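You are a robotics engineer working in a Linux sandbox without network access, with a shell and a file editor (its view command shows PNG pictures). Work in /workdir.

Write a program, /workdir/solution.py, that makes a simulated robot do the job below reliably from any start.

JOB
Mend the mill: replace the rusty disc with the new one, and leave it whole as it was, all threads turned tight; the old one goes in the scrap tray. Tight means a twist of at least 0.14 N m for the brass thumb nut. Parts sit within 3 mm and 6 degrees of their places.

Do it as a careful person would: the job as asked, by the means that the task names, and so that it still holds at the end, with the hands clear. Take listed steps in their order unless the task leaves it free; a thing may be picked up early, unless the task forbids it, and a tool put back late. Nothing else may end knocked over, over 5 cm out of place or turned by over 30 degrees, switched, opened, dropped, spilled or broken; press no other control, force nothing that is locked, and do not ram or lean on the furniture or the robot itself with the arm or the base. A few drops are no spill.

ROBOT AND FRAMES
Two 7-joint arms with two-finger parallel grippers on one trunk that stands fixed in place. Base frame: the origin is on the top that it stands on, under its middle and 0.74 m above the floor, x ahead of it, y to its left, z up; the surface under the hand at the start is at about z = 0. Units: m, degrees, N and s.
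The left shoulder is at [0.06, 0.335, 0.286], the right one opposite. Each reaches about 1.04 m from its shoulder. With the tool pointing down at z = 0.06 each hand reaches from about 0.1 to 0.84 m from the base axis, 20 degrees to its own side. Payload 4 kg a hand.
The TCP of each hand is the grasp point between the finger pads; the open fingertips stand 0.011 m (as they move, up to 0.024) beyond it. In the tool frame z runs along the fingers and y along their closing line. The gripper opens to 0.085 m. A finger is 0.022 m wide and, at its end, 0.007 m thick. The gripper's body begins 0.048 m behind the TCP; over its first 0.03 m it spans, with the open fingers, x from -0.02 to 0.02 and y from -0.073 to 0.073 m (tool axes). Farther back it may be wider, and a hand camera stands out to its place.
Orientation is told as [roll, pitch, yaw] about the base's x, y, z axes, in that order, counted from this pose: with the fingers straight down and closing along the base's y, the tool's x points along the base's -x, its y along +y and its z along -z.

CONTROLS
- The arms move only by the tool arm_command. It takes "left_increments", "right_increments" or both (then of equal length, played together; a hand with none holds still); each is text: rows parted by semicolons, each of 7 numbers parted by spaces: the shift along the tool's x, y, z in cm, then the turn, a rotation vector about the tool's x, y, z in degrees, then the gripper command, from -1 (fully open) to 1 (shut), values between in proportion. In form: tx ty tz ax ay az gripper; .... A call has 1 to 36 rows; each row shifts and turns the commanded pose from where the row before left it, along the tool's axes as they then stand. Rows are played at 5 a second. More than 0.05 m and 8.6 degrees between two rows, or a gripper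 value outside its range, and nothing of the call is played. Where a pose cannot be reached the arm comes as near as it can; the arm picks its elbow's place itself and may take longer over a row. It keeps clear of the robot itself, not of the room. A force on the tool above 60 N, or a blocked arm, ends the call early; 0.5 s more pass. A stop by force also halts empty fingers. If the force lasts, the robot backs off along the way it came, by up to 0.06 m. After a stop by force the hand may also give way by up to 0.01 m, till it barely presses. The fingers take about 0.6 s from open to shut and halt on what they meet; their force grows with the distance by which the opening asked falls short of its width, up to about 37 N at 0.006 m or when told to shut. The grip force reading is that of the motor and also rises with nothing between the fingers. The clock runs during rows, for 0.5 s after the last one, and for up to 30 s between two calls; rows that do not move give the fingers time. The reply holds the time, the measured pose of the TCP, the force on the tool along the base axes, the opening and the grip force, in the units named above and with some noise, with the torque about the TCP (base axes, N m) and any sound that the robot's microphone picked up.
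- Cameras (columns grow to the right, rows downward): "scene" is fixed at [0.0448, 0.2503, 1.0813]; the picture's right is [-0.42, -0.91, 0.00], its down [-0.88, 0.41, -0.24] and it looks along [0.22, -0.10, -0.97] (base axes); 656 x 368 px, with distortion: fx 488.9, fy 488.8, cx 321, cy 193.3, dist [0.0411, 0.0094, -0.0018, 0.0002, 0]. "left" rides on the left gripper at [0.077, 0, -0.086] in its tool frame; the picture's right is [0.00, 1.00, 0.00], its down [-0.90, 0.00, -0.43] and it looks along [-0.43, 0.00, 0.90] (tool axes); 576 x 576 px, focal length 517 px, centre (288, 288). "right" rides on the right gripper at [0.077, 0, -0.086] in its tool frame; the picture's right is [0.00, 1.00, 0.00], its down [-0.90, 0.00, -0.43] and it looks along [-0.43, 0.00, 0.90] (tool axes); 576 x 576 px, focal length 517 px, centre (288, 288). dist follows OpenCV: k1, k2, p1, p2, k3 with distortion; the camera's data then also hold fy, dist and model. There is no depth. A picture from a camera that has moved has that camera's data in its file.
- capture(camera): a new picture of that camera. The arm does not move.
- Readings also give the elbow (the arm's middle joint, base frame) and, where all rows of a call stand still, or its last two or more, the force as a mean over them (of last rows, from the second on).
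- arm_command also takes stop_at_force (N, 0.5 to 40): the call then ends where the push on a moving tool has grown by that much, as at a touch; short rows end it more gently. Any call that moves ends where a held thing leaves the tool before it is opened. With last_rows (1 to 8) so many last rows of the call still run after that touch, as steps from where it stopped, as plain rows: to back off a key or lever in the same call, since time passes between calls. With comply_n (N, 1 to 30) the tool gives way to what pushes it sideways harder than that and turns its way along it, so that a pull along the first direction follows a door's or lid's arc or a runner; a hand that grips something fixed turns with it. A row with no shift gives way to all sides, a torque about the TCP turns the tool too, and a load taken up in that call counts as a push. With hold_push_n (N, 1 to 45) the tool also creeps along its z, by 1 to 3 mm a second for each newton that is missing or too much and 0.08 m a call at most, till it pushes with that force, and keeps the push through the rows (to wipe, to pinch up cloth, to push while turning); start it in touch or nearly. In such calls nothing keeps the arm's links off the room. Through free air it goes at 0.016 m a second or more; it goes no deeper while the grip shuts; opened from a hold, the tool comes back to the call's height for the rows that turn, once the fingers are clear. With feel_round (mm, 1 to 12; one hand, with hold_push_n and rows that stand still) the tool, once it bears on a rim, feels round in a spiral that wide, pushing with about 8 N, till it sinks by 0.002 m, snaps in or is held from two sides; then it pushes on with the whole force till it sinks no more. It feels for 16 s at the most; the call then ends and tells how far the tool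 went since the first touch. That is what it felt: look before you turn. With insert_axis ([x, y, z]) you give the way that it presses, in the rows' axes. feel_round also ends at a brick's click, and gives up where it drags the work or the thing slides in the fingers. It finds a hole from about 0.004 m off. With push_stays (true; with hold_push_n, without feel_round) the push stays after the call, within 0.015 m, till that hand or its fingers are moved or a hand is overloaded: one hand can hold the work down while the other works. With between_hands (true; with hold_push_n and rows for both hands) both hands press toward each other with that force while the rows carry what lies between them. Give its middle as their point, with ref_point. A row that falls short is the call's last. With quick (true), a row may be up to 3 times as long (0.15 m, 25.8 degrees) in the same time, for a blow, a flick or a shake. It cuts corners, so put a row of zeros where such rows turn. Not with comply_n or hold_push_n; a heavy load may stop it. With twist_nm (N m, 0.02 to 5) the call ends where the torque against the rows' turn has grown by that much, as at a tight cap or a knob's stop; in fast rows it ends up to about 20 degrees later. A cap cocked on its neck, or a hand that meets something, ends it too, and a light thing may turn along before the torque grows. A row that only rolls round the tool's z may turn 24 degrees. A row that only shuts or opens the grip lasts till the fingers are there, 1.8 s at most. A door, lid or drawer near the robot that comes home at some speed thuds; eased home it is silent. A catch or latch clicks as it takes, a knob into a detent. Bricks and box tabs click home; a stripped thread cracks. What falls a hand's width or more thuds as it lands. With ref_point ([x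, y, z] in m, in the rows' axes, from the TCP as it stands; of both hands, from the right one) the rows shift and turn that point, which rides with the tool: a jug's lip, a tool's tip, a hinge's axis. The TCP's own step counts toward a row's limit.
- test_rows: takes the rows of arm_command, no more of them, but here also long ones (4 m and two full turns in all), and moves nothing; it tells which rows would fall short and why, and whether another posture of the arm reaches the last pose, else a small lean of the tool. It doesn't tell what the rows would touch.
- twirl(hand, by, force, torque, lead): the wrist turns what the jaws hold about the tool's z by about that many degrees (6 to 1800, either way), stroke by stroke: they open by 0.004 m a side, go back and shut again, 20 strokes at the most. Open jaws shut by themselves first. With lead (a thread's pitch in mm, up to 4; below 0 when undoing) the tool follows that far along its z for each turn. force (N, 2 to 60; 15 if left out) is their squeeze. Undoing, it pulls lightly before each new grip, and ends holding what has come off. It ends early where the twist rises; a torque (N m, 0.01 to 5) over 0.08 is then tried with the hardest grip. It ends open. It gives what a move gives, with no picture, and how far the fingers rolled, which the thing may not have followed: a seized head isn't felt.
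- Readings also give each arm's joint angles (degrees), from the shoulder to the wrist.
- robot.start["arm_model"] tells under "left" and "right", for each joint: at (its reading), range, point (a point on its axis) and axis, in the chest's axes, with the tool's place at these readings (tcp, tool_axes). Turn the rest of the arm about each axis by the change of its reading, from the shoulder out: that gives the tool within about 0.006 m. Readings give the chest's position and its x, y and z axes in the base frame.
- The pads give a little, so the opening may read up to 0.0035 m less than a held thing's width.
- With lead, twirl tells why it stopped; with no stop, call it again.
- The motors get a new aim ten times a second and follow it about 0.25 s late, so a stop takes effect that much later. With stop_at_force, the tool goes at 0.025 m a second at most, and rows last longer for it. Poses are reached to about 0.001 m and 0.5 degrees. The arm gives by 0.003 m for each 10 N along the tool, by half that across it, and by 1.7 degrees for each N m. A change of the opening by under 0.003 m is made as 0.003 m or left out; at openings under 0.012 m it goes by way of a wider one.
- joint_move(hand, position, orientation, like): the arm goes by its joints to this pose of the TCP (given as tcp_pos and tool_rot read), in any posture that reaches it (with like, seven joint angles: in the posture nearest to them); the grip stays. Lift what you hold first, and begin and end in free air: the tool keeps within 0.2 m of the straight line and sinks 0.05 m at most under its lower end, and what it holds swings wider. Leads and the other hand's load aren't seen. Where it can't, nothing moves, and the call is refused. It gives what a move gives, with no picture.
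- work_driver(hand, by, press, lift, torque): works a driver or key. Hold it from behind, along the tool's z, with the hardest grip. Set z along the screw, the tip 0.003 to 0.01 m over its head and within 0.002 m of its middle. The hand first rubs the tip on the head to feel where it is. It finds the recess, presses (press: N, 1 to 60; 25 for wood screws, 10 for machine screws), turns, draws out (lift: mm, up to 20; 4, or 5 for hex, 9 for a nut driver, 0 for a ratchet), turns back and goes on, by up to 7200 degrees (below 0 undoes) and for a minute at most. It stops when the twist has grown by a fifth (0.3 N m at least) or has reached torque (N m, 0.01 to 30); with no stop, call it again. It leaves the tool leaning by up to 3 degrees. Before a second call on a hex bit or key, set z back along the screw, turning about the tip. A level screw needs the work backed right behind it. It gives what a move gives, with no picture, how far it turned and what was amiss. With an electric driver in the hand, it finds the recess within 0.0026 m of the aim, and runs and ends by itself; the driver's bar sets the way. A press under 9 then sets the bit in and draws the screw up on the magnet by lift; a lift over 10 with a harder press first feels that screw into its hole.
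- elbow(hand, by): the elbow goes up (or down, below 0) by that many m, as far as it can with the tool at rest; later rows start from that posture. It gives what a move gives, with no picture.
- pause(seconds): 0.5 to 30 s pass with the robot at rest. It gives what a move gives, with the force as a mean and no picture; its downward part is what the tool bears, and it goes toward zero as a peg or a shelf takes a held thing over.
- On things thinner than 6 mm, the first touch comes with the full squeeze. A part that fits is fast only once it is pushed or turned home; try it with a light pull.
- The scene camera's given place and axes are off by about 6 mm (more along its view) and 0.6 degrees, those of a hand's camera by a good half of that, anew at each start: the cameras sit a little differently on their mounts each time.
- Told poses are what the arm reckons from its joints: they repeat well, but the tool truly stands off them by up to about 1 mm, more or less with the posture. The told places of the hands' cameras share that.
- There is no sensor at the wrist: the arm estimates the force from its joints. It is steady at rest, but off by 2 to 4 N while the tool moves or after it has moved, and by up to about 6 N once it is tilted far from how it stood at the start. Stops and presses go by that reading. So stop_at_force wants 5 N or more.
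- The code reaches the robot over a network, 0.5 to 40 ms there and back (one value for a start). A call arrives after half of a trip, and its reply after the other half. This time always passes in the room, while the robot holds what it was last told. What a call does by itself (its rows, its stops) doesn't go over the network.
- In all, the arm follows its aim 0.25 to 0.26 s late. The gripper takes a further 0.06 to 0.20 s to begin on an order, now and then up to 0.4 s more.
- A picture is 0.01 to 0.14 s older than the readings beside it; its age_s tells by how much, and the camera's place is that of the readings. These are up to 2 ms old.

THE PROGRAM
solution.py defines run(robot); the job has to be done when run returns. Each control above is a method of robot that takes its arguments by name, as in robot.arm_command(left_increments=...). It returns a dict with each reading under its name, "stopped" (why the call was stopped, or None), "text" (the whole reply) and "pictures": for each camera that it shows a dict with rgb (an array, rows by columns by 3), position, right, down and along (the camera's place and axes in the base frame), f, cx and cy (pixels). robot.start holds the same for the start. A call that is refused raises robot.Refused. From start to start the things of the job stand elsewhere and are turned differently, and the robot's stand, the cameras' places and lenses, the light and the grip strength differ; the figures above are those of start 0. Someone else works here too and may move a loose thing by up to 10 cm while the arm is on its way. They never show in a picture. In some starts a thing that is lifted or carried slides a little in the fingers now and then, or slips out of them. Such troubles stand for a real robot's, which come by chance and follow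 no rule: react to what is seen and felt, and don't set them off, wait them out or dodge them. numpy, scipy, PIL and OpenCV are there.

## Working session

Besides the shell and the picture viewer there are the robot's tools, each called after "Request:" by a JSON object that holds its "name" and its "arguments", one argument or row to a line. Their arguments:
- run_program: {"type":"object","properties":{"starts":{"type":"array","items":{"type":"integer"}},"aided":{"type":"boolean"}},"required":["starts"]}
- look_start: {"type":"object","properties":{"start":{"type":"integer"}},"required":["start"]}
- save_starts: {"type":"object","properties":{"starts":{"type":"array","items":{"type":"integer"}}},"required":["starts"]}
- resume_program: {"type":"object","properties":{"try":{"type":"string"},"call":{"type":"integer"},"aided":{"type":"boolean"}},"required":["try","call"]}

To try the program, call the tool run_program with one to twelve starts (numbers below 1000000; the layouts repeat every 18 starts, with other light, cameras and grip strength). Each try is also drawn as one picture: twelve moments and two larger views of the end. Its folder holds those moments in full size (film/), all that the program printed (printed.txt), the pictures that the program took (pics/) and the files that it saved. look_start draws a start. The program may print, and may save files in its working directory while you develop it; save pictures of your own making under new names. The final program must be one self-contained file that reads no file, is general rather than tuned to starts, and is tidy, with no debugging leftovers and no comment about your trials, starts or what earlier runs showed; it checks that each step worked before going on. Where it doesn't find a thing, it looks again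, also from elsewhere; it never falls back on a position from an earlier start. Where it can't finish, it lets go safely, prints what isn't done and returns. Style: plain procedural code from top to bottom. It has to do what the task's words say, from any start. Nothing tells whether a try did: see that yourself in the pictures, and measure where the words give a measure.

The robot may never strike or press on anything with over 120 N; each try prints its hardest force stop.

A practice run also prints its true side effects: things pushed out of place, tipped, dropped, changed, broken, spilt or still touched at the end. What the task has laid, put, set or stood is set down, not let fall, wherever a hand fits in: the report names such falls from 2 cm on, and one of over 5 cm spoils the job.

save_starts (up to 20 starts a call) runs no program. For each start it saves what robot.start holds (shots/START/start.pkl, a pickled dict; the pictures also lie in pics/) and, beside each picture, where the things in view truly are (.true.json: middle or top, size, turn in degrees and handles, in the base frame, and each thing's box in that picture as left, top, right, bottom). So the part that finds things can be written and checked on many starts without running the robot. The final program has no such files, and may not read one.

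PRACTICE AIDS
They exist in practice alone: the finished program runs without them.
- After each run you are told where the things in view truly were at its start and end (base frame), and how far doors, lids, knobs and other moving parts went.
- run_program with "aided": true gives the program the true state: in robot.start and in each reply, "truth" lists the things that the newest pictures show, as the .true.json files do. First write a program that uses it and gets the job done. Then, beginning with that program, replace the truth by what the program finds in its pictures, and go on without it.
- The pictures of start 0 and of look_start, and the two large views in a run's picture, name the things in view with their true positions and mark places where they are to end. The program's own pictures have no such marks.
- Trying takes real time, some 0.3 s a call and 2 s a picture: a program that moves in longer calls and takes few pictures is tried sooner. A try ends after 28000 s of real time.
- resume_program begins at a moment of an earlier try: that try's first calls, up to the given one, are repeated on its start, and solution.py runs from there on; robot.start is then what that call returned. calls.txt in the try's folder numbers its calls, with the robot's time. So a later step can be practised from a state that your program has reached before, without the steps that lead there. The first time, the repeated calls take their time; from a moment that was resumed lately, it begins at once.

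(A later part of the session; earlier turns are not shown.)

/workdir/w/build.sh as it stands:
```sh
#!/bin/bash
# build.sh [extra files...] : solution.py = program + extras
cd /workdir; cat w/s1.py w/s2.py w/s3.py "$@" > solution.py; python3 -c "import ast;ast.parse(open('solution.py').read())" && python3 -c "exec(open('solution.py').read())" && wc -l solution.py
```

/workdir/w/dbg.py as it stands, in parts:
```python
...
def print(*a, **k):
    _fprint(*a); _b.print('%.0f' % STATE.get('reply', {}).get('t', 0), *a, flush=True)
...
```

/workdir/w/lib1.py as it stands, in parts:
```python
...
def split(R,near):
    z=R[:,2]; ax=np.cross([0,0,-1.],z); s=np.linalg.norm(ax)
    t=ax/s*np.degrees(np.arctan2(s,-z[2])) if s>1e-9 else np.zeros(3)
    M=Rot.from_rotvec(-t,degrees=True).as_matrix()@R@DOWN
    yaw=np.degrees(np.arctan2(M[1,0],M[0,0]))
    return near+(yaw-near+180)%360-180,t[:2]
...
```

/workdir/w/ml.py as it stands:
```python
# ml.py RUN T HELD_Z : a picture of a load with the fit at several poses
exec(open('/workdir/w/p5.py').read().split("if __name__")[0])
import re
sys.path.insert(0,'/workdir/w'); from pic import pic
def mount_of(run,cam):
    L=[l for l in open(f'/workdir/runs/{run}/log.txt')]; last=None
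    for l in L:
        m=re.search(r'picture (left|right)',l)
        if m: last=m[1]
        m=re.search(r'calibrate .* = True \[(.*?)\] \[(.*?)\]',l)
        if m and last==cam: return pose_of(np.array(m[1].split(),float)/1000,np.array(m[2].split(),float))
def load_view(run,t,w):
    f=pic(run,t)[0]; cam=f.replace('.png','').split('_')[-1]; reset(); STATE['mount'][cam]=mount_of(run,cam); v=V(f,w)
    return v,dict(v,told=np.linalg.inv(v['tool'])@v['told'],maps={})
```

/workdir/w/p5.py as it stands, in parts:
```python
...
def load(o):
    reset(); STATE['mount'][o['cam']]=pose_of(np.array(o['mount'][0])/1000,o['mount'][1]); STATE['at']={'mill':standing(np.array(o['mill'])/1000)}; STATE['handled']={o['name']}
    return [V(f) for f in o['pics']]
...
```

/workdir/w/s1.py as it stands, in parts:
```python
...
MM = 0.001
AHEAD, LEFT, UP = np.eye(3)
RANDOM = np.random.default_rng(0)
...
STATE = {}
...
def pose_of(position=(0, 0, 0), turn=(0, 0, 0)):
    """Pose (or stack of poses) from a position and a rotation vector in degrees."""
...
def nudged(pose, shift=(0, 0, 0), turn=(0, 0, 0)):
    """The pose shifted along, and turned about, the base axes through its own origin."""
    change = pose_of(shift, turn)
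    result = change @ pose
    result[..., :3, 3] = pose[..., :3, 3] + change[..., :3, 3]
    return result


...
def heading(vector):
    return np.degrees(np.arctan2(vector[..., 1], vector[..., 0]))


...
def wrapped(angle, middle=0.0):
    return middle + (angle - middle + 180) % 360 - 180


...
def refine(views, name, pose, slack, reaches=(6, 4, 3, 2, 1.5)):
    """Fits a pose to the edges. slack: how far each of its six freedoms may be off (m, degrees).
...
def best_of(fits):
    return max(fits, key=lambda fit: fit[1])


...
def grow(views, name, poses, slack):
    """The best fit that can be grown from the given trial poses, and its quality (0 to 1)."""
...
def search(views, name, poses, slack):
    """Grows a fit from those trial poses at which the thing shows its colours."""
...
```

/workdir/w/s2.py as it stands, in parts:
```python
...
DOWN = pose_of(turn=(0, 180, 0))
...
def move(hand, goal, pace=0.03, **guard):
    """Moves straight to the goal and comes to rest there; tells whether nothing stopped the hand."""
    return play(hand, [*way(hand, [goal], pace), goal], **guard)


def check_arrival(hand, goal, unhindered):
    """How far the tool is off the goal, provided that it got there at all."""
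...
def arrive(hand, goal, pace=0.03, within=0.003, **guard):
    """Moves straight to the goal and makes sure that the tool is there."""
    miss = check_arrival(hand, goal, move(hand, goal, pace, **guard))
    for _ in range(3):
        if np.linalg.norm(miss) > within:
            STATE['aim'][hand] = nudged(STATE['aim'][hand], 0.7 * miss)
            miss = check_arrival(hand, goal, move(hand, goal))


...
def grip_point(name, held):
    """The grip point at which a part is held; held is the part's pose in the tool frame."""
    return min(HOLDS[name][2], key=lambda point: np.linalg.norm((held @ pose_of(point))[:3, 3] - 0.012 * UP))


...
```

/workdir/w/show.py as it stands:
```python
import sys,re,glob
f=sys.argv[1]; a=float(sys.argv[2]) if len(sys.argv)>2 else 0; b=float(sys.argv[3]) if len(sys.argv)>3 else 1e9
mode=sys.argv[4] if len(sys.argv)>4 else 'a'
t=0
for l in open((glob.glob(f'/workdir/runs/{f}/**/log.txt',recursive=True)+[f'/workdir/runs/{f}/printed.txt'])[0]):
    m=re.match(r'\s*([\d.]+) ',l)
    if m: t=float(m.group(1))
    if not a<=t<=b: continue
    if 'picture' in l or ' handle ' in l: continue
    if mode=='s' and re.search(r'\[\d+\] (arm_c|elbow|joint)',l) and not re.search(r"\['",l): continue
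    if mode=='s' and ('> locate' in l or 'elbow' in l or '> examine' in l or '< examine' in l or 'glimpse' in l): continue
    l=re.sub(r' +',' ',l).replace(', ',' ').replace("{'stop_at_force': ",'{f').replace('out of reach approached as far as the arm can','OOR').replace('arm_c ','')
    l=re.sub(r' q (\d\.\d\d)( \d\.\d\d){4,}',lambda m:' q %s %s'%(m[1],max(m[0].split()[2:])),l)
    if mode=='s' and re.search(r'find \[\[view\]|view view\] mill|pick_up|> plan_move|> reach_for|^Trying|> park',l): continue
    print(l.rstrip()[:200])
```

```bash
cd /workdir && cat > w/ml3.py <<'EOF'
# benchmark of measure_load with slid priors: ml3.py NAME N variant...
exec(open('/workdir/w/ml.py').read())
cases=pickle.load(open('/tmp/mlcases.pkl','rb'))
SL=lambda name: np.array([0.002, 0.0003, 0.002, 0.3, 1.5 if name == 'nut' else 4, 3 if name == 'crank' else 0.3])
def reference(c,u):
    fits=[]
    for s in (1,-1):
        b=pose_of(c['pos'],s*c['tilt']*LEFT); sp=np.arange(0,360,0.5); P=b@pose_of(turn=np.outer(sp,UP))
        p=P[abs(wrapped(heading(P[:,:3,0])-c['yaw'])).argmin()]
        fits.append(refine([u],c['name'],p,SL(c['name'])/3))
    return best_of(fits)
def old(views,name,held):
    slack=SL(name)
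    pose, quality = refine(views, name, held, slack)
    if quality < 0.85:
        jitter = RANDOM.normal(size=(6000, 6)) * slack * [2, 1, 2.5, 1, 2, 2]
        pivot = pose_of(grip_point(name, held))
        trials = nudged(held @ pivot, jitter[:, :3], jitter[:, 3:]) @ np.linalg.inv(pivot)
        other, better = grow(views, name, trials, slack)
        if better > quality + 0.03:
            pose, quality = other, better
    return pose,quality
exec(open('/workdir/w/mlv.py').read())
name,N=sys.argv[1],int(sys.argv[2]); rng=np.random.default_rng(1)
sel=[c for c in cases if c['name']==name and c['q']>0.7]; sel=[sel[i] for i in rng.permutation(len(sel))[:N]]
res={v:[] for v in sys.argv[3:]}
for c in sel:
    v,u=load_view(c['run'],c['t'],c['w']); ref,q=reference(c,u)
    if q<0.62: continue
    for k in range(2):
        pivot=pose_of(grip_point(name,ref)); sh=np.array([rng.normal()*0.002,0,-rng.uniform(0.001,0.008)]); 
        if name=='nut': sh*=0.5
        tn=rng.normal()*(2 if name=='nut' else 5)*k
        held=nudged(ref@pivot,sh,tn*LEFT)@np.linalg.inv(pivot)
        for var in res:
            t0=time.time(); p,qq=globals()[var]([dict(u,maps={})],name,held)
            e=np.linalg.norm((p-ref)[:3,3])*1000; a=np.degrees(np.arccos(min(1,p[:3,2]@ref[:3,2])))
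            res[var].append((e,a,qq,q,time.time()-t0))
            if e>2 or a>2.5: print(var,c['run'],c['t'],'ref q %.2f'%q,np.round(sh*1000,1),'%.1f'%tn,'-> err %.1f mm %.1f deg q %.2f'%(e,a,qq),flush=True)
for var,r in res.items():
    r=np.array(r); print(var,len(r),'bad',int(((r[:,0]>2)|(r[:,1]>2.5)).sum()),'median err %.2f'%np.median(r[:,0]),'p90 %.2f'%np.percentile(r[:,0],90),'time %.1f'%r[:,4].mean())
EOF
cat > w/mlv.py <<'EOF'
def slid(views,name,held):
    slack=SL(name)
    fit = refine(views, name, held, slack)
    if fit[1] < 0.85:
        pivot = pose_of(grip_point(name, held))
        def moved(shift, turn): return nudged(held @ pivot, shift, turn) @ np.linalg.inv(pivot)
        jitter = RANDOM.normal(size=(6000, 6)) * slack * [2, 1, 2.5, 1, 2, 2]
        slides = moved(np.outer(np.arange(-0.002, 0.012, 0.001), UP), (0, 0, 0))
        other = best_of([grow(views, name, moved(jitter[:, :3], jitter[:, 3:]), slack), *(refine(views, name, s, slack) for s in slides)])
        if other[1] > fit[1] + 0.03: fit = other
    return fit
EOF
(python3 w/ml3.py "new disc" 40 old slid > /tmp/o1.txt 2>&1 &); python3 w/ml3.py "old disc" 30 old slid; sleep 30; cat /tmp/o1.txt
```

```text
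old 045_start2005 434.4 ref q 0.65 [-3.3  0.  -1.4] 0.0 -> err 2.1 mm 0.5 deg q 0.74
old 048_start2019 418.6 ref q 0.71 [-2.5  0.  -2.9] 0.3 -> err 8.0 mm 8.3 deg q 0.37
old 20 bad 2 median err 0.61 p90 1.72 time 0.8
slid 20 bad 0 median err 0.51 p90 0.95 time 0.9
old 048_start2019 483.3 ref q 0.81 [ 0.1  0.  -6.1] 1.7 -> err 7.5 mm 7.4 deg q 0.45
```

```bash
sleep 45; cat /tmp/o1.txt
```

```text
old 048_start2019 483.3 ref q 0.81 [ 0.1  0.  -6.1] 1.7 -> err 7.5 mm 7.4 deg q 0.45
old 50 bad 1 median err 0.20 p90 0.47 time 0.7
slid 50 bad 0 median err 0.23 p90 0.39 time 0.8
```

```bash
cd /workdir && cat > /tmp/a.py <<'EOF'
import sys; sys.argv=['x']
exec(open('/workdir/w/ml3.py').read().split("name,N=sys.argv")[0])
for run,t,prior in (('049_start1',521.9,(0,-0.7,49.7)),('048_start2021',508.8,(0,-0.5,49.7))):
    v,u=load_view(run,t,0.0167)
    for f in (old,slid,old,slid):
        p,q=f([dict(u,maps={})],'new disc',pose_of(np.array(prior)*MM)@DOWN); print(run,f.__name__,fmt(p),'%.2f'%q)
n=0
for c in [c for c in cases if c['name']=='new disc' and c['q']>0.7][:24]:
    v,u=load_view(c['run'],c['t'],c['w']); ref,q=reference(c,u); print(c['run'],c['t'],c['q'],'%.2f'%q,c['pos']*1000,fmt(ref))
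EOF
python3 /tmp/a.py; grep measure_load runs/048_start2021/log.txt | grep "new disc" | cut -c1-200
```

```text
049_start1 old (2.0 -1.3 64.2 yaw -179.3 tilt 168.4) 0.33
049_start1 slid (0.2 -0.3 54.3 yaw 180.0 tilt 179.7) 0.89
049_start1 old (0.3 0.0 56.6 yaw -179.0 tilt 177.4) 0.48
049_start1 slid (0.2 -0.3 54.3 yaw 180.0 tilt 179.7) 0.89
048_start2021 old (0.9 -0.3 60.7 yaw -178.4 tilt 173.0) 0.42
048_start2021 slid (0.3 -0.2 53.7 yaw -180.0 tilt 179.6) 0.90
048_start2021 old (0.7 0.1 54.3 yaw -179.3 tilt 179.2) 0.56
048_start2021 slid (0.3 -0.1 53.7 yaw -178.9 tilt 179.6) 0.94
045_start2002 524.3 0.85 0.33 [-5.8  0.9 49.5] (-5.3 0.9 49.6 yaw 178.5 tilt 172.1)
045_start2002 531.7 0.86 0.35 [-5.6  0.9 49.3] (-5.3 0.9 49.4 yaw 178.5 tilt 171.9)
045_start2003 508.8 0.95 0.93 [ 0.1  0.1 50.3] (0.5 0.1 49.9 yaw -180.0 tilt 180.0)
045_start2003 515.0 0.91 0.86 [ 0.2 -0.1 50. ] (0.7 -0.1 49.7 yaw 180.0 tilt 180.0)
045_start2005 504.1 0.96 0.59 [-0.4 -0.3 50.1] (0.2 -0.2 49.9 yaw 178.5 tilt 179.9)
045_start2005 510.7 0.94 0.58 [ 0.  -0.3 50. ] (0.4 -0.2 49.8 yaw 178.5 tilt 179.8)
045_start2006 515.4 0.89 0.66 [-0.  -0.5 50.1] (0.0 -0.4 49.9 yaw -179.5 tilt 179.6)
045_start2006 521.7 0.87 0.90 [ 0.1 -0.2 49.7] (0.1 -0.2 49.7 yaw -179.5 tilt 179.6)
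045_start2007 499.7 0.89 0.89 [-0.4  0.2 49.6] (0.0 0.2 49.5 yaw -180.0 tilt 179.9)
045_start2007 503.1 0.83 0.82 [-0.6  0.2 49.5] (-0.0 0.2 49.4 yaw -180.0 tilt 179.9)
045_start2008 516.4 0.86 0.70 [ 0.6 -0.3 49.9] (0.9 -0.2 49.6 yaw 179.5 tilt 179.8)
045_start2008 523.6 0.91 0.88 [ 0.7 -0.2 49.7] (1.0 -0.1 49.5 yaw 179.5 tilt 179.8)
045_start2009 497.9 0.88 0.60 [-0.1 -0.1 49.6] (0.1 -0.0 49.3 yaw -177.5 tilt 179.8)
045_start2009 504.3 0.87 0.71 [ 0.2 -0.1 49.2] (0.3 -0.0 49.0 yaw -177.5 tilt 180.0)
045_start2010 605.8 0.89 0.28 [ 4.5  0.5 50. ] (5.0 0.5 50.3 yaw -180.0 tilt 173.0)
045_start2010 680.6 0.88 0.25 [ 4.6  0.2 49.9] (4.5 0.2 50.0 yaw 180.0 tilt 172.6)
045_start2010 691.4 0.91 0.47 [ 6.8  0.7 52. ] (6.9 0.7 51.8 yaw 179.0 tilt 172.8)
045_start2011 502.9 0.95 0.49 [-0.2  0.4 49.5] (-0.2 0.4 49.3 yaw -180.0 tilt 179.8)
045_start2011 508.7 0.88 0.65 [-0.   0.2 49.6] (0.1 0.1 49.1 yaw -180.0 tilt 179.7)
045_start2012 543.9 0.95 0.67 [-0.1  0.2 50.3] (0.1 0.1 50.1 yaw 180.0 tilt 179.6)
045_start2012 549.5 0.86 0.55 [-0.3  0.4 49.9] (-0.3 0.3 49.8 yaw -180.0 tilt 179.9)
045_start2013 485.8 0.92 0.90 [ 0.5  0.1 49.8] (0.5 0.1 49.5 yaw 180.0 tilt 179.8)
045_start2013 491.2 0.85 0.91 [ 0.8 -0.  49.5] (0.7 0.1 49.1 yaw -180.0 tilt 180.0)
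048_start2004 518.6 0.86 0.94 [ 0.1 -0.1 50.1] (0.3 -0.1 49.8 yaw 180.0 tilt 180.0)
 502.5     - measure_load [view new disc] = None (340.1 -59.5 61.5 y120.1 t0.3) held(-0.2 -0.4 49.9 y179.9 t179.7) q 0.87 TRUE c(340 -60 87) y7.0 t0 z[0.062, 0.112] 
 508.8     - measure_load [view new disc] = None (232.9 156.8 124.3 y137.2 t1.5) held(0.6 0.1 55.3 y-177.9 t178.5) q 0.25 0.41 TRUE c(232 157 150) y27.0 t0 z[0.125, 0.176] 
```

```bash
cd /workdir && cat > /tmp/f.py <<'EOF'
import re,glob,numpy as np
F=[];big=[]
for f in sorted(glob.glob('/workdir/runs/04[589]_*/log.txt')):
    prev=None
    for l in open(f):
        m=re.search(r"^\s*([0-9.]+) .*\] arm_c (.) (\d+) (\{.*?\})? *\[.*? F \[(.*?)\]",l)
        if m:
            n=np.linalg.norm(np.array(m[5].split(','),float))
            if m[4] and "'stop_at_force': 10" in m[4] and 'stopped' not in l:
                F.append(n)
                if n>6: big.append((f.split('/')[-2],m[1],round(n,1)))
print(len(F),np.round(np.percentile(F,[50,75,90,95,99,100]),1)); print(big[:60])
EOF
python3 /tmp/f.py
```

```text
1558 [ 2.   2.7  3.5  4.   4.9 21.3]
[('049_start16', '588.7', np.float64(8.5)), ('049_start16', '592.3', np.float64(21.3))]
```

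```bash
cd /workdir && for i in 1 2 3; do cp w/s$i.py w/s$i.py.bak13; done && python3 - <<'EOF'
s=open('w/s3.py').read()
old="""        other, better = grow(views, name, trials, slack)
        if better > quality + 0.03:
            pose, quality = other, better
    if quality > 0.4:
"""
new="""        slides = nudged(held, np.outer(np.arange(0, 0.012, 0.001), tool[2, :3] * [-1, 0, -1]))
        fits = [grow(views, name, trials, slack), *(refine(views, name, slide, slack) for slide in slides)]
        if best_of(fits)[1] > quality + 0.03:
            pose, quality = best_of(fits)
    if quality > 0.5:
"""
assert old in s; s=s.replace(old,new); open('w/s3.py','w').write(s)
s=open('w/s2.py').read()
old='''    """Moves straight to the goal and makes sure that the tool is there."""
    miss = check_arrival(hand, goal, move(hand, goal, pace, **guard))
    for _ in range(3):
        if np.linalg.norm(miss) > within:
'''
new='''    """Moves straight to the goal and, unless it touches something, makes sure that the tool is there."""
    miss = check_arrival(hand, goal, move(hand, goal, pace, **guard))
    for _ in range(3):
        if np.linalg.norm(miss) > within and np.linalg.norm(STATE['reply'][f'{hand}_contact_force']) < 6:
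'''
assert old in s; s=s.replace(old,new); open('w/s2.py','w').write(s)
EOF
w/build.sh && awk 'length>110{print FILENAME":"FNR": "length}' w/s1.py w/s2.py w/s3.py; python3 -m pyflakes solution.py 2>&1 | head; cat w/bd.sh; ls w/*.py | wc -l
```

```text
1583 solution.py
w/s2.py:56: 114
w/s2.py:133: 112
w/s2.py:214: 111
w/s2.py:262: 116
w/s2.py:356: 118
w/s2.py:357: 113
w/s2.py:379: 112
w/s2.py:393: 116
w/s2.py:428: 111
w/s2.py:436: 114
w/s2.py:448: 119
w/s3.py:165: 112
w/s3.py:362: 111
w/s3.py:474: 111
w/s3.py:556: 114
python3.13: No module named pyflakes
#!/bin/bash
# bd.sh "drops dict" seed
cd /workdir; sed -e "s/DROPS_HERE/$1/" -e "s/SEED_HERE/$2/" w/drop.py > /tmp/drop.py; w/build.sh w/dbg.py /tmp/drop.py
76
```

```bash
cd /workdir && python3 w/show.py 048_start2014 2>/dev/null | tail -32 | cut -c1-330; ls runs/048_start2014
```

```text
 764.5 - track [view nut 0.25] = True (355.5 172.9 107.2 y-75.5 t0.0) q 0.58 s0.83 TRUE c(355 172 117) y166.0 t0 z[0.108 0.126]
 768.4 [290] l 15 [354.4 172.7 135.6] [0.2 0.2 151.0] F [-1.2 -2.1 1.9] Tz 0.05 w 0.0412 q [7 20 -25 121 12 40 -12] e [202 317 681]
 770.8 [291] l 9 [354.5 172.9 135.6] [0.5 0.2 -149.1] F [-0.7 -1.5 0.9] Tz 0.05 w 0.0412 q [20 18 -9 121 4 39 -63] e [185 289 685]
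 793.7 [292] twirl l 1 {'by': 360 'lead': 1.25 'torque': 0.16} [354.9 172.1 134.7] [-0.4 -0.1 30.6] F [-1.3 -2.9 0.4] Tz 0.05 w 0.0443 q [-15 31 -59 120 36 48 83] e [262 394 648] ['fingers rolled: 360
 794.9 [293] l 1 [354.9 172.1 134.7] [-0.4 -0.1 30.6] F [-1.3 -2.9 0.3] Tz 0.05 w 0.0412 q [-15 31 -59 120 36 48 83] e [262 394 648]
 794.9 - track [view mill 0.45] = True (355.0 172.3 0.0 y-75.5 t0.0) q 0.93 TRUE c(349 217 59) y-76.0 t0 z[0.0 0.118]
 794.9 - track [view nut 0.25] = True (355.6 172.6 106.4 y-75.5 t0.0) q 0.55 s0.71 TRUE c(355 172 116) y165.0 t0 z[0.107 0.125]
 798.9 [295] l 15 [355.4 172.3 135.2] [-0.1 0.0 151.4] F [0.6 -2.1 0.2] Tz 0.1 w 0.0412 q [8 20 -25 120 13 41 -13] e [205 316 680]
 801.3 [296] l 9 [354.9 172.2 135.2] [0.3 0.4 -148.8] F [-1.5 -1.1 0.7] Tz 0.07 w 0.0412 q [20 18 -9 121 5 39 -64] e [186 288 685]
 815.0 [297] twirl l 1 {'by': 360 'lead': 1.25 'torque': 0.16} [354.8 171.8 135.8] [0.3 -0.1 -136.7] F [2.1 -0.9 1.8] Tz 0.12 w 0.0443 q [23 18 -5 121 2 39 -73] e [183 282 685] ['fingers rolled: 42.0'
 816.2 [298] l 1 [354.8 171.8 135.8] [0.3 -0.1 -136.7] F [2.1 -0.9 1.9] Tz 0.13 w 0.0412 q [23 18 -5 121 2 39 -73] e [183 282 685]
 816.2 - track [view mill 0.45] = True (354.7 172.3 0.0 y-75.5 t0.0) q 1.00 TRUE c(349 217 59) y-76.0 t0 z[0.0 0.118]
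 816.2 - track [view nut 0.25] = True (354.7 172.3 106.4 y-75.5 t0.0) q 0.72 TRUE c(355 172 116) y117.0 t0 z[0.107 0.125]
 818.6 [300] l 9 [354.7 172.3 135.4] [0.0 0.0 150.5] F [0.7 -1.9 0.7] Tz 0.09 w 0.0412 q [10 20 -22 121 11 40 -10] e [200 310 682]
 820.9 [301] l 9 [354.8 172.0 135.3] [-0.2 -0.1 -149.1] F [-0.9 -2.0 1.2] Tz -0.09 w 0.0412 q [22 18 -7 121 3 40 -62] e [186 283 685]
 832.6 [302] twirl l 1 {'by': 30 'lead': 1.25 'torque': 0.16} [354.9 171.7 135.1] [-0.1 -0.1 -150.4] F [0.2 -1.6 1.5] Tz 0.19 w 0.0453 q [22 18 -7 121 3 40 -61] e [187 283 684] ['fingers rolled: 1.0' 
 833.9 [303] l 1 [354.9 171.6 135.1] [-0.1 -0.1 -150.4] F [0.3 -1.6 1.4] Tz 0.2 w 0.0425 q [22 18 -7 121 3 40 -61] e [187 283 684]
 833.9 - track [view mill 0.45] = True (354.9 172.0 0.0 y-75.5 t0.0) q 1.00 TRUE c(349 216 59) y-76.0 t0 z[0.0 0.118]
 833.9 - track [view nut 0.25] = True (354.2 171.6 105.6 y-75.5 t0.0) q 0.68 s0.78 TRUE c(355 172 116) y107.0 t0 z[0.107 0.125]
 836.2 [305] l 7 [354.8 171.9 134.8] [-0.3 0.0 150.9] F [-0.8 -1.6 1.1] Tz 0.13 w 0.0425 q [11 20 -21 121 11 40 -11] e [200 307 681]
 838.5 [306] l 9 [355.1 172.0 134.2] [0.0 -0.1 -149.0] F [0.2 -1.1 1.6] Tz 0.06 w 0.0425 q [23 18 -5 121 2 40 -61] e [186 281 684]
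 839.7 [307] l 1 [355.2 171.4 134.4] [0.1 -0.1 -149.0] F [1.1 -4.6 0.5] Tz 0.11 w 0.0291 q [23 18 -5 121 2 40 -61] e [186 281 684]
 842.0 [308] l 9 [355.3 171.5 133.2] [0.1 0.1 -168.7] F [-1.0 -1.5 7.8] Tz 0.32 w 0.0295 q [19 19 -10 121 5 39 -44] e [191 289 684]
 843.4 [309] l 1 [355.2 171.6 133.1] [0.1 0.1 -168.7] F [-0.3 -0.7 2.7] Tz 0.18 w 0.0418 q [19 19 -10 121 5 39 -45] e [191 289 684]
 843.4 - track [view mill 0.45] = True (355.1 171.8 0.0 y-75.5 t0.0) q 1.00 TRUE c(349 216 59) y-76.0 t0 z[0.0 0.118]
 843.4 - track [view nut 0.25] = True (354.4 171.6 106.0 y-75.5 t0.0) q 0.66 s0.88 TRUE c(355 171 116) y107.0 t0 z[0.107 0.125]
 847.8 [311] l 17 {f10} [354.8 171.3 211.7] [0.1 0.1 -169.2] F [0.7 -2.4 0.8] Tz -0.16 w 0.0415 q [18 10 -11 114 2 55 -41] e [135 310 699]
 847.8 < tighten = True 4.3s
The mill is mended.
 847.8 > withdraw []
 847.8 > park [left (361.3 -335.1 380.0 y0.0 t180.0)]
 850.7 [312] joint l 1 [362.6 334.9 380.2] [0.2 -0.1 179.8] F [0.4 -1.2 2.9] Tz -0.05 w 0.0418 q [0 -1 0 94 0 87 1] e [48 335 706]
calls.txt
film
film.png
log.txt
pics
printed.txt
solution.py
```

```bash
cd /workdir && ls w | tr '\n' ' '; echo; for r in runs/048_start20*; do grep -E "twirl|arm_c . 9 .*w 0.029" $r/log.txt | tail -3 | sed -E 's/q \[.*\] e \[[^]]*\]//' | cut -c1-330; grep "track \[view nut" $r/log.txt | tail -4 | sed -E 's/.*TRUE//' | tr '\n' ' '; echo; done | head -36
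```

```text
a.png b.png b1.py b2.py b3.py b4.py b5.py b6.py bare.py bare2.py bd.sh br.py build.sh bundle.py c.png cases.pkl cases.py clean_044.py col.py dbg.py drop.py e1.py e10.py e11.py e2.py e3.py e4.py e5.py e6.py e7.py e8.py e9.py epi.py j1.py j2.py j3.py j4.py j5.py land.py lay.py leg.py lib0.py lib1.py lifts.py m1.py ml.py ml2.py ml3.py mlv.py mont.py o.png off.py p1.py p10.py p11.py p12.py p2.py p3.py p4.py p5.py p6.py p7.py p8.py p9.py pic.py res.py s1.bak10 s1.bak11 s1.bak12 s1.bak8 s1.bak9 s1.py s1.py.bak13 s2.bak10 s2.bak11 s2.bak12 s2.bak7 s2.bak8 s2.bak9 s2.py s2.py.bak13 s3.bak10 s3.bak11 s3.bak12 s3.bak7 s3.bak8 s3.bak9 s3.py s3.py.bak13 sheet.py sheet0.png sheet1.png sheet2.png show.py sol_019.py t1.py t10.py t2.py t3.py t4.py t5.py t6.py t7.py t8.py t9.py v1 vis.py wide.pkl 
 820.9   [296] twirl l 1 {'by': 360, 'lead': 1.25, 'torque': 0.16} [236.4, 173.7, 137.0] [-0.3, -0.5, 17.3] F [-0.4, 1.0, -1.7] Tz -0.16 w 0.0444  ['fingers rolled: 360.0', 'strokes: 3']
 857.6   [301] twirl l 1 {'by': 360, 'lead': 1.25, 'torque': 0.16} [236.8, 173.5, 135.8] [0.2, -0.1, 31.8] F [-0.5, 1.8, -2.0] Tz -0.07 w 0.0444  ['fingers rolled: 323.0', 'strokes: 4', 'stopped: the twist at the wrist rose to the torque asked for']
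 876.4   [306] twirl l 1 {'by': 30, 'lead': 1.25, 'torque': 0.16} [236.1, 173.4, 135.5] [0.2, -0.2, -164.4] F [-1.3, 1.8, -1.3] Tz -0.11 w 0.0452  ['fingers rolled: 1.0', 'strokes: 2', 'stopped: the twist at the wrist rose to the torque asked for']
 c(236 174 117) y153.0 t0 z[0.108, 0.126]   c(236 174 116) y166.0 t0 z[0.107, 0.125]   c(237 174 116) y163.0 t0 z[0.107, 0.125]   c(237 174 116) y158.0 t0 z[0.107, 0.125]  
 815.0   [297] twirl l 1 {'by': 360, 'lead': 1.25, 'torque': 0.16} [354.8, 171.8, 135.8] [0.3, -0.1, -136.7] F [2.1, -0.9, 1.8] Tz 0.12 w 0.0443  ['fingers rolled: 42.0', 'strokes: 2', 'stopped: the twist at the wrist rose to the torque asked for']
 832.6   [302] twirl l 1 {'by': 30, 'lead': 1.25, 'torque': 0.16} [354.9, 171.7, 135.1] [-0.1, -0.1, -150.4] F [0.2, -1.6, 1.5] Tz 0.19 w 0.0453  ['fingers rolled: 1.0', 'strokes: 2', 'stopped: the twist at the wrist rose to the torque asked for']
 842.0   [308] arm_c l 9  [355.3, 171.5, 133.2] [0.1, 0.1, -168.7] F [-1.0, -1.5, 7.8] Tz 0.32 w 0.0295  
 c(355 172 116) y165.0 t0 z[0.107, 0.125]   c(355 172 116) y117.0 t0 z[0.107, 0.125]   c(355 172 116) y107.0 t0 z[0.107, 0.125]   c(355 171 116) y107.0 t0 z[0.107, 0.125]  
 818.5   [307] twirl l 1 {'by': 360, 'lead': 1.25, 'torque': 0.16} [280.4, 159.7, 135.9] [0.1, -0.2, 27.5] F [1.2, 0.8, 0.0] Tz 0.2 w 0.0444  ['fingers rolled: 322.0', 'strokes: 4', 'stopped: the twist at the wrist rose to the torque asked for']
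 885.5   [331] twirl l 1 {'by': 360, 'lead': 1.25, 'torque': 0.16} [277.9, 158.9, 135.4] [0.0, 0.0, -159.0] F [1.5, 0.9, -0.3] Tz 0.1 w 0.0444  ['fingers rolled: 0.0', 'strokes: 2', 'stopped: the twist at the wrist rose to the torque asked for']
 902.9   [336] twirl l 1 {'by': 30, 'lead': 1.25, 'torque': 0.16} [279.3, 159.4, 134.6] [0.0, -0.1, -159.6] F [0.7, -0.2, 0.5] Tz 0.13 w 0.0444  ['fingers rolled: 0.0', 'strokes: 2', 'stopped: the twist at the wrist rose to the torque asked for']
 c(280 158 116) y101.0 t0 z[0.107, 0.125]   c(280 158 116) y96.0 t0 z[0.107, 0.125]   c(280 158 116) y94.0 t0 z[0.107, 0.125]   c(280 158 116) y92.0 t0 z[0.107, 0.125]  
 829.2   [304] twirl l 1 {'by': 360, 'lead': 1.25, 'torque': 0.16} [271.1, 234.1, 136.2] [0.1, 0.2, 34.5] F [1.3, -1.9, -0.7] Tz 0.07 w 0.0444  ['fingers rolled: 360.0', 'strokes: 3']
 848.7   [309] twirl l 1 {'by': 360, 'lead': 1.25, 'torque': 0.16} [270.8, 233.6, 134.9] [0.1, -0.2, -153.9] F [-0.5, -2.1, 0.1] Tz 0.06 w 0.0444  ['fingers rolled: 2.0', 'strokes: 2', 'stopped: the twist at the wrist rose to the torque asked for']
 866.8   [314] twirl l 1 {'by': 30, 'lead': 1.25, 'torque': 0.16} [271.1, 233.7, 133.9] [0.0, 0.1, -151.1] F [-0.7, -1.0, -0.4] Tz -0.08 w 0.0452  ['fingers rolled: 2.0', 'strokes: 2', 'stopped: the twist at the wrist rose to the torque asked for']
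 c(270 234 116) y140.0 t0 z[0.107, 0.125]   c(270 234 116) y130.0 t0 z[0.107, 0.125]   c(270 234 116) y131.0 t0 z[0.107, 0.125]   c(270 234 116) y119.0 t0 z[0.107, 0.125]  
 759.2   [285] twirl l 1 {'by': 360, 'lead': 1.25, 'torque': 0.16} [325.3, 135.5, 136.2] [0.2, -0.3, 23.7] F [-0.2, -0.6, 0.0] Tz -0.06 w 0.0445  ['fingers rolled: 360.0', 'strokes: 3']
 796.8   [290] twirl l 1 {'by': 360, 'lead': 1.25, 'torque': 0.16} [325.4, 135.3, 134.5] [0.4, 0.0, 97.5] F [-1.6, -0.1, -0.5] Tz 0.01 w 0.0445  ['fingers rolled: 327.0', 'strokes: 4', 'stopped: the twist at the wrist rose to the torque asked for']
 814.3   [295] twirl l 1 {'by': 30, 'lead': 1.25, 'torque': 0.16} [325.1, 134.7, 135.9] [0.1, 0.0, -157.7] F [0.0, -1.6, -2.0] Tz 0.02 w 0.0448  ['fingers rolled: 1.0', 'strokes: 2', 'stopped: the twist at the wrist rose to the torque asked for']
 c(325 136 117) y130.0 t0 z[0.108, 0.126]   c(325 135 116) y143.0 t0 z[0.107, 0.125]   c(325 135 116) y140.0 t0 z[0.107, 0.125]   c(325 135 116) y134.0 t0 z[0.107, 0.125]  
 831.1   [316] twirl l 1 {'by': 360, 'lead': 1.25, 'torque': 0.16} [310.5, 165.8, 137.3] [0.5, -0.1, 26.3] F [0.4, -0.6, -0.6] Tz 0.17 w 0.0444  ['fingers rolled: 360.0', 'strokes: 3']
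 869.0   [321] twirl l 1 {'by': 360, 'lead': 1.25, 'torque': 0.16} [309.5, 166.0, 134.8] [0.5, 0.1, 91.1] F [-1.1, 0.8, -1.1] Tz 0.1 w 0.0444  ['fingers rolled: 327.0', 'strokes: 4', 'stopped: the twist at the wrist rose to the torque asked for']
 886.9   [326] twirl l 1 {'by': 30, 'lead': 1.25, 'torque': 0.16} [311.0, 166.6, 135.2] [-0.1, 0.0, -157.2] F [-0.7, -0.2, 0.2] Tz 0.26 w 0.0444  ['fingers rolled: 2.0', 'strokes: 2', 'stopped: the twist at the wrist rose to the torque asked for']
 c(310 166 117) y161.0 t0 z[0.108, 0.126]   c(309 166 116) y165.0 t0 z[0.107, 0.125]   c(309 166 116) y158.0 t0 z[0.107, 0.125]   c(309 166 116) y156.0 t0 z[0.107, 0.125]  
 801.0   [295] twirl l 1 {'by': 360, 'lead': 1.25, 'torque': 0.16} [358.3, 181.3, 135.4] [-0.2, 0.2, 105.2] F [-0.4, 0.6, 1.3] Tz 0.0 w 0.0444  ['fingers rolled: 327.0', 'strokes: 4', 'stopped: the twist at the wrist rose to the torque asked for']
 818.2   [300] twirl l 1 {'by': 30, 'lead': 1.25, 'torque': 0.16} [358.9, 181.0, 134.5] [0.1, 0.1, -147.6] F [0.5, 0.3, 1.9] Tz 0.02 w 0.0444  ['fingers rolled: 1.0', 'strokes: 2', 'stopped: the twist at the wrist rose to the torque asked for']
 827.7   [306] arm_c l 9  [359.4, 181.0, 134.7] [0.0, 0.4, -165.9] F [-0.9, 0.8, 6.7] Tz 0.24 w 0.0297  
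 c(358 181 117) y139.0 t0 z[0.108, 0.126]   c(358 181 116) y150.0 t0 z[0.107, 0.125]   c(358 181 116) y141.0 t0 z[0.107, 0.125]   c(358 181 116) y141.0 t0 z[0.107, 0.125]  
 726.4   [276] twirl r 1 {'by': 360, 'lead': 1.25, 'torque': 0.16} [497.2, 6.7, 137.5] [0.2, -0.3, 98.3] F [0.4, -1.1, 0.0] Tz 0.15 w 0.0448  ['fingers rolled: 360.0', 'strokes: 3']
 764.6   [281] twirl r 1 {'by': 360, 'lead': 1.25, 'torque': 0.16} [496.9, 6.7, 137.4] [0.5, 0.3, 166.9] F [-1.3, -0.2, 0.6] Tz 0.07 w 0.0448  ['fingers rolled: 326.0', 'strokes: 4', 'stopped: the twist at the wrist rose to the torque asked for']
 781.6   [286] twirl r 1 {'by': 30, 'lead': 1.25, 'torque': 0.16} [497.1, 7.4, 135.5] [0.0, 0.0, -87.4] F [0.1, -0.4, 0.7] Tz 0.04 w 0.0444  ['fingers rolled: 2.0', 'strokes: 2', 'stopped: the twist at the wrist rose to the torque asked for']
 c(497 7 117) y-111.0 t0 z[0.108, 0.126]   c(497 7 116) y-102.0 t0 z[0.107, 0.125]   c(497 7 116) y-104.0 t0 z[0.107, 0.125]   c(497 7 116) y-112.0 t0 z[0.107, 0.125]  
 786.1   [290] twirl l 1 {'by': 360, 'lead': 1.25, 'torque': 0.16} [234.2, 155.7, 138.2] [0.3, 0.4, 15.0] F [-1.3, -1.7, -1.9] Tz -0.07 w 0.0448  ['fingers rolled: 360.0', 'strokes: 3']
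 822.8   [295] twirl l 1 {'by': 360, 'lead': 1.25, 'torque': 0.16} [233.3, 155.2, 136.7] [0.1, -0.3, 30.0] F [-0.1, -0.3, -1.4] Tz -0.12 w 0.0452  ['fingers rolled: 322.0', 'strokes: 4', 'stopped: the twist at the wrist rose to the torque asked for']
 841.0   [300] twirl l 1 {'by': 30, 'lead': 1.25, 'torque': 0.16} [232.8, 155.6, 136.2] [0.0, 0.1, -165.3] F [-1.8, 0.0, -1.4] Tz -0.15 w 0.0448  ['fingers rolled: 0.0', 'strokes: 2', 'stopped: the twist at the wrist rose to the torque asked for']
 c(233 155 117) y-110.0 t0 z[0.108, 0.126]   c(233 156 116) y-105.0 t0 z[0.107, 0.125]   c(233 155 116) y-104.0 t0 z[0.107, 0.125]   c(233 155 116) y-108.0 t0 z[0.107, 0.125]  
```

```bash
cd /workdir && cat w/drop.py; cat > /tmp/unused.py <<'EOF'
import ast,re,sys
src=open('/workdir/w/s1.py').read()+open('/workdir/w/s2.py').read()+open('/workdir/w/s3.py').read()
t=ast.parse(src); loads={}
for n in ast.walk(t):
    if isinstance(n,ast.Name) and isinstance(n.ctx,ast.Load): loads[n.id]=loads.get(n.id,0)+1
for n in t.body:
    names=[n.name] if isinstance(n,(ast.FunctionDef,ast.ClassDef)) else [x.id for x in ast.walk(n) if isinstance(x,ast.Name) and isinstance(x.ctx,ast.Store)] if isinstance(n,ast.Assign) else []
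    for x in names:
        if x not in loads: print('unused',x)
for f in ast.walk(t):
    if isinstance(f,ast.FunctionDef):
        st={x.id for x in ast.walk(f) if isinstance(x,ast.Name) and isinstance(x.ctx,ast.Store)}|{a.arg for a in f.args.args}
        ld={x.id for x in ast.walk(f) if isinstance(x,ast.Name) and isinstance(x.ctx,ast.Load)}
        if st-ld-{'_'}: print(f.name,st-ld-{'_'})
EOF
python3 /tmp/unused.py
```

```text
# ======================= practice: provoked drops (not part of the solution)
_DROPS = DROPS_HERE
_set_down = set_down
def set_down(base):
    hand, name = STATE['load']['hand'], STATE['load']['name']
    if 'rng' not in _D: _D['rng'] = np.random.default_rng(int(abs(STATE['robot'].start['pictures']['scene']['position'][0]) * 1e7) + SEED_HERE)
    rng = _D['rng']; key = name + '>' + base; chance, where = _DROPS.pop(key, (0, 0))
    if rng.random() < chance:
        where = rng.choice(where.split())
        level = safe_level(hand, STATE['aim'][hand][None])
        if where == 'lift':
            z0 = STATE['aim'][hand][2, 3]
            creep(hand, raised(STATE['aim'][hand], level - rng.uniform(0, 0.25) * (level - z0)))
        else:
            cross_over(hand, STATE['aim'][hand]); look(hand)
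            poses, costs = easiest(hand, *places(name, base), np.linalg.inv(STATE['load']['held'])[None], obstacles(without=name))
            goal = poses[0] @ np.linalg.inv(STATE['load']['held']); make_room(hand, goal)
            path_ = route(hand, STATE['aim'][hand], goal); goal = raised(goal, safe_level(hand, path_))
            path_ = route(hand, raised(STATE['aim'][hand], goal[2, 3]), goal)
            cross_over(hand, path_[-1] if where == 'hover' else path_[rng.integers(2, 22)])
        print('PROVOKED', key, where, _f(STATE['at'][name]))
        set_jaws(hand, HOLDS[name][0] + 0.004); set_jaws(hand, HOLDS[name][0] - 0.01)
        STATE['load'] = {}
        raise Trouble('provoked (still between the fingers)')
    return _set_down(base)
_recover = recover
def recover(name, trouble):
    _recover(name, trouble)
    if 'slipped' in str(trouble) or 'provoked' in str(trouble):
        STATE['robot'].capture(camera=STATE['working']); m = STATE['at']['mill']
        print('   now', name, _tr(name), 'mill', _f(m))
```

```bash
cd /workdir && w/bd.sh "{'crank>rest': (0.6,'lift way hover'), 'old disc>tray': (0.6,'lift way hover'), 'new disc>mill': (0.6,'lift way hover'), 'crank>mill': (0.5,'lift way hover')}" 77
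```

```text
1692 solution.py
```

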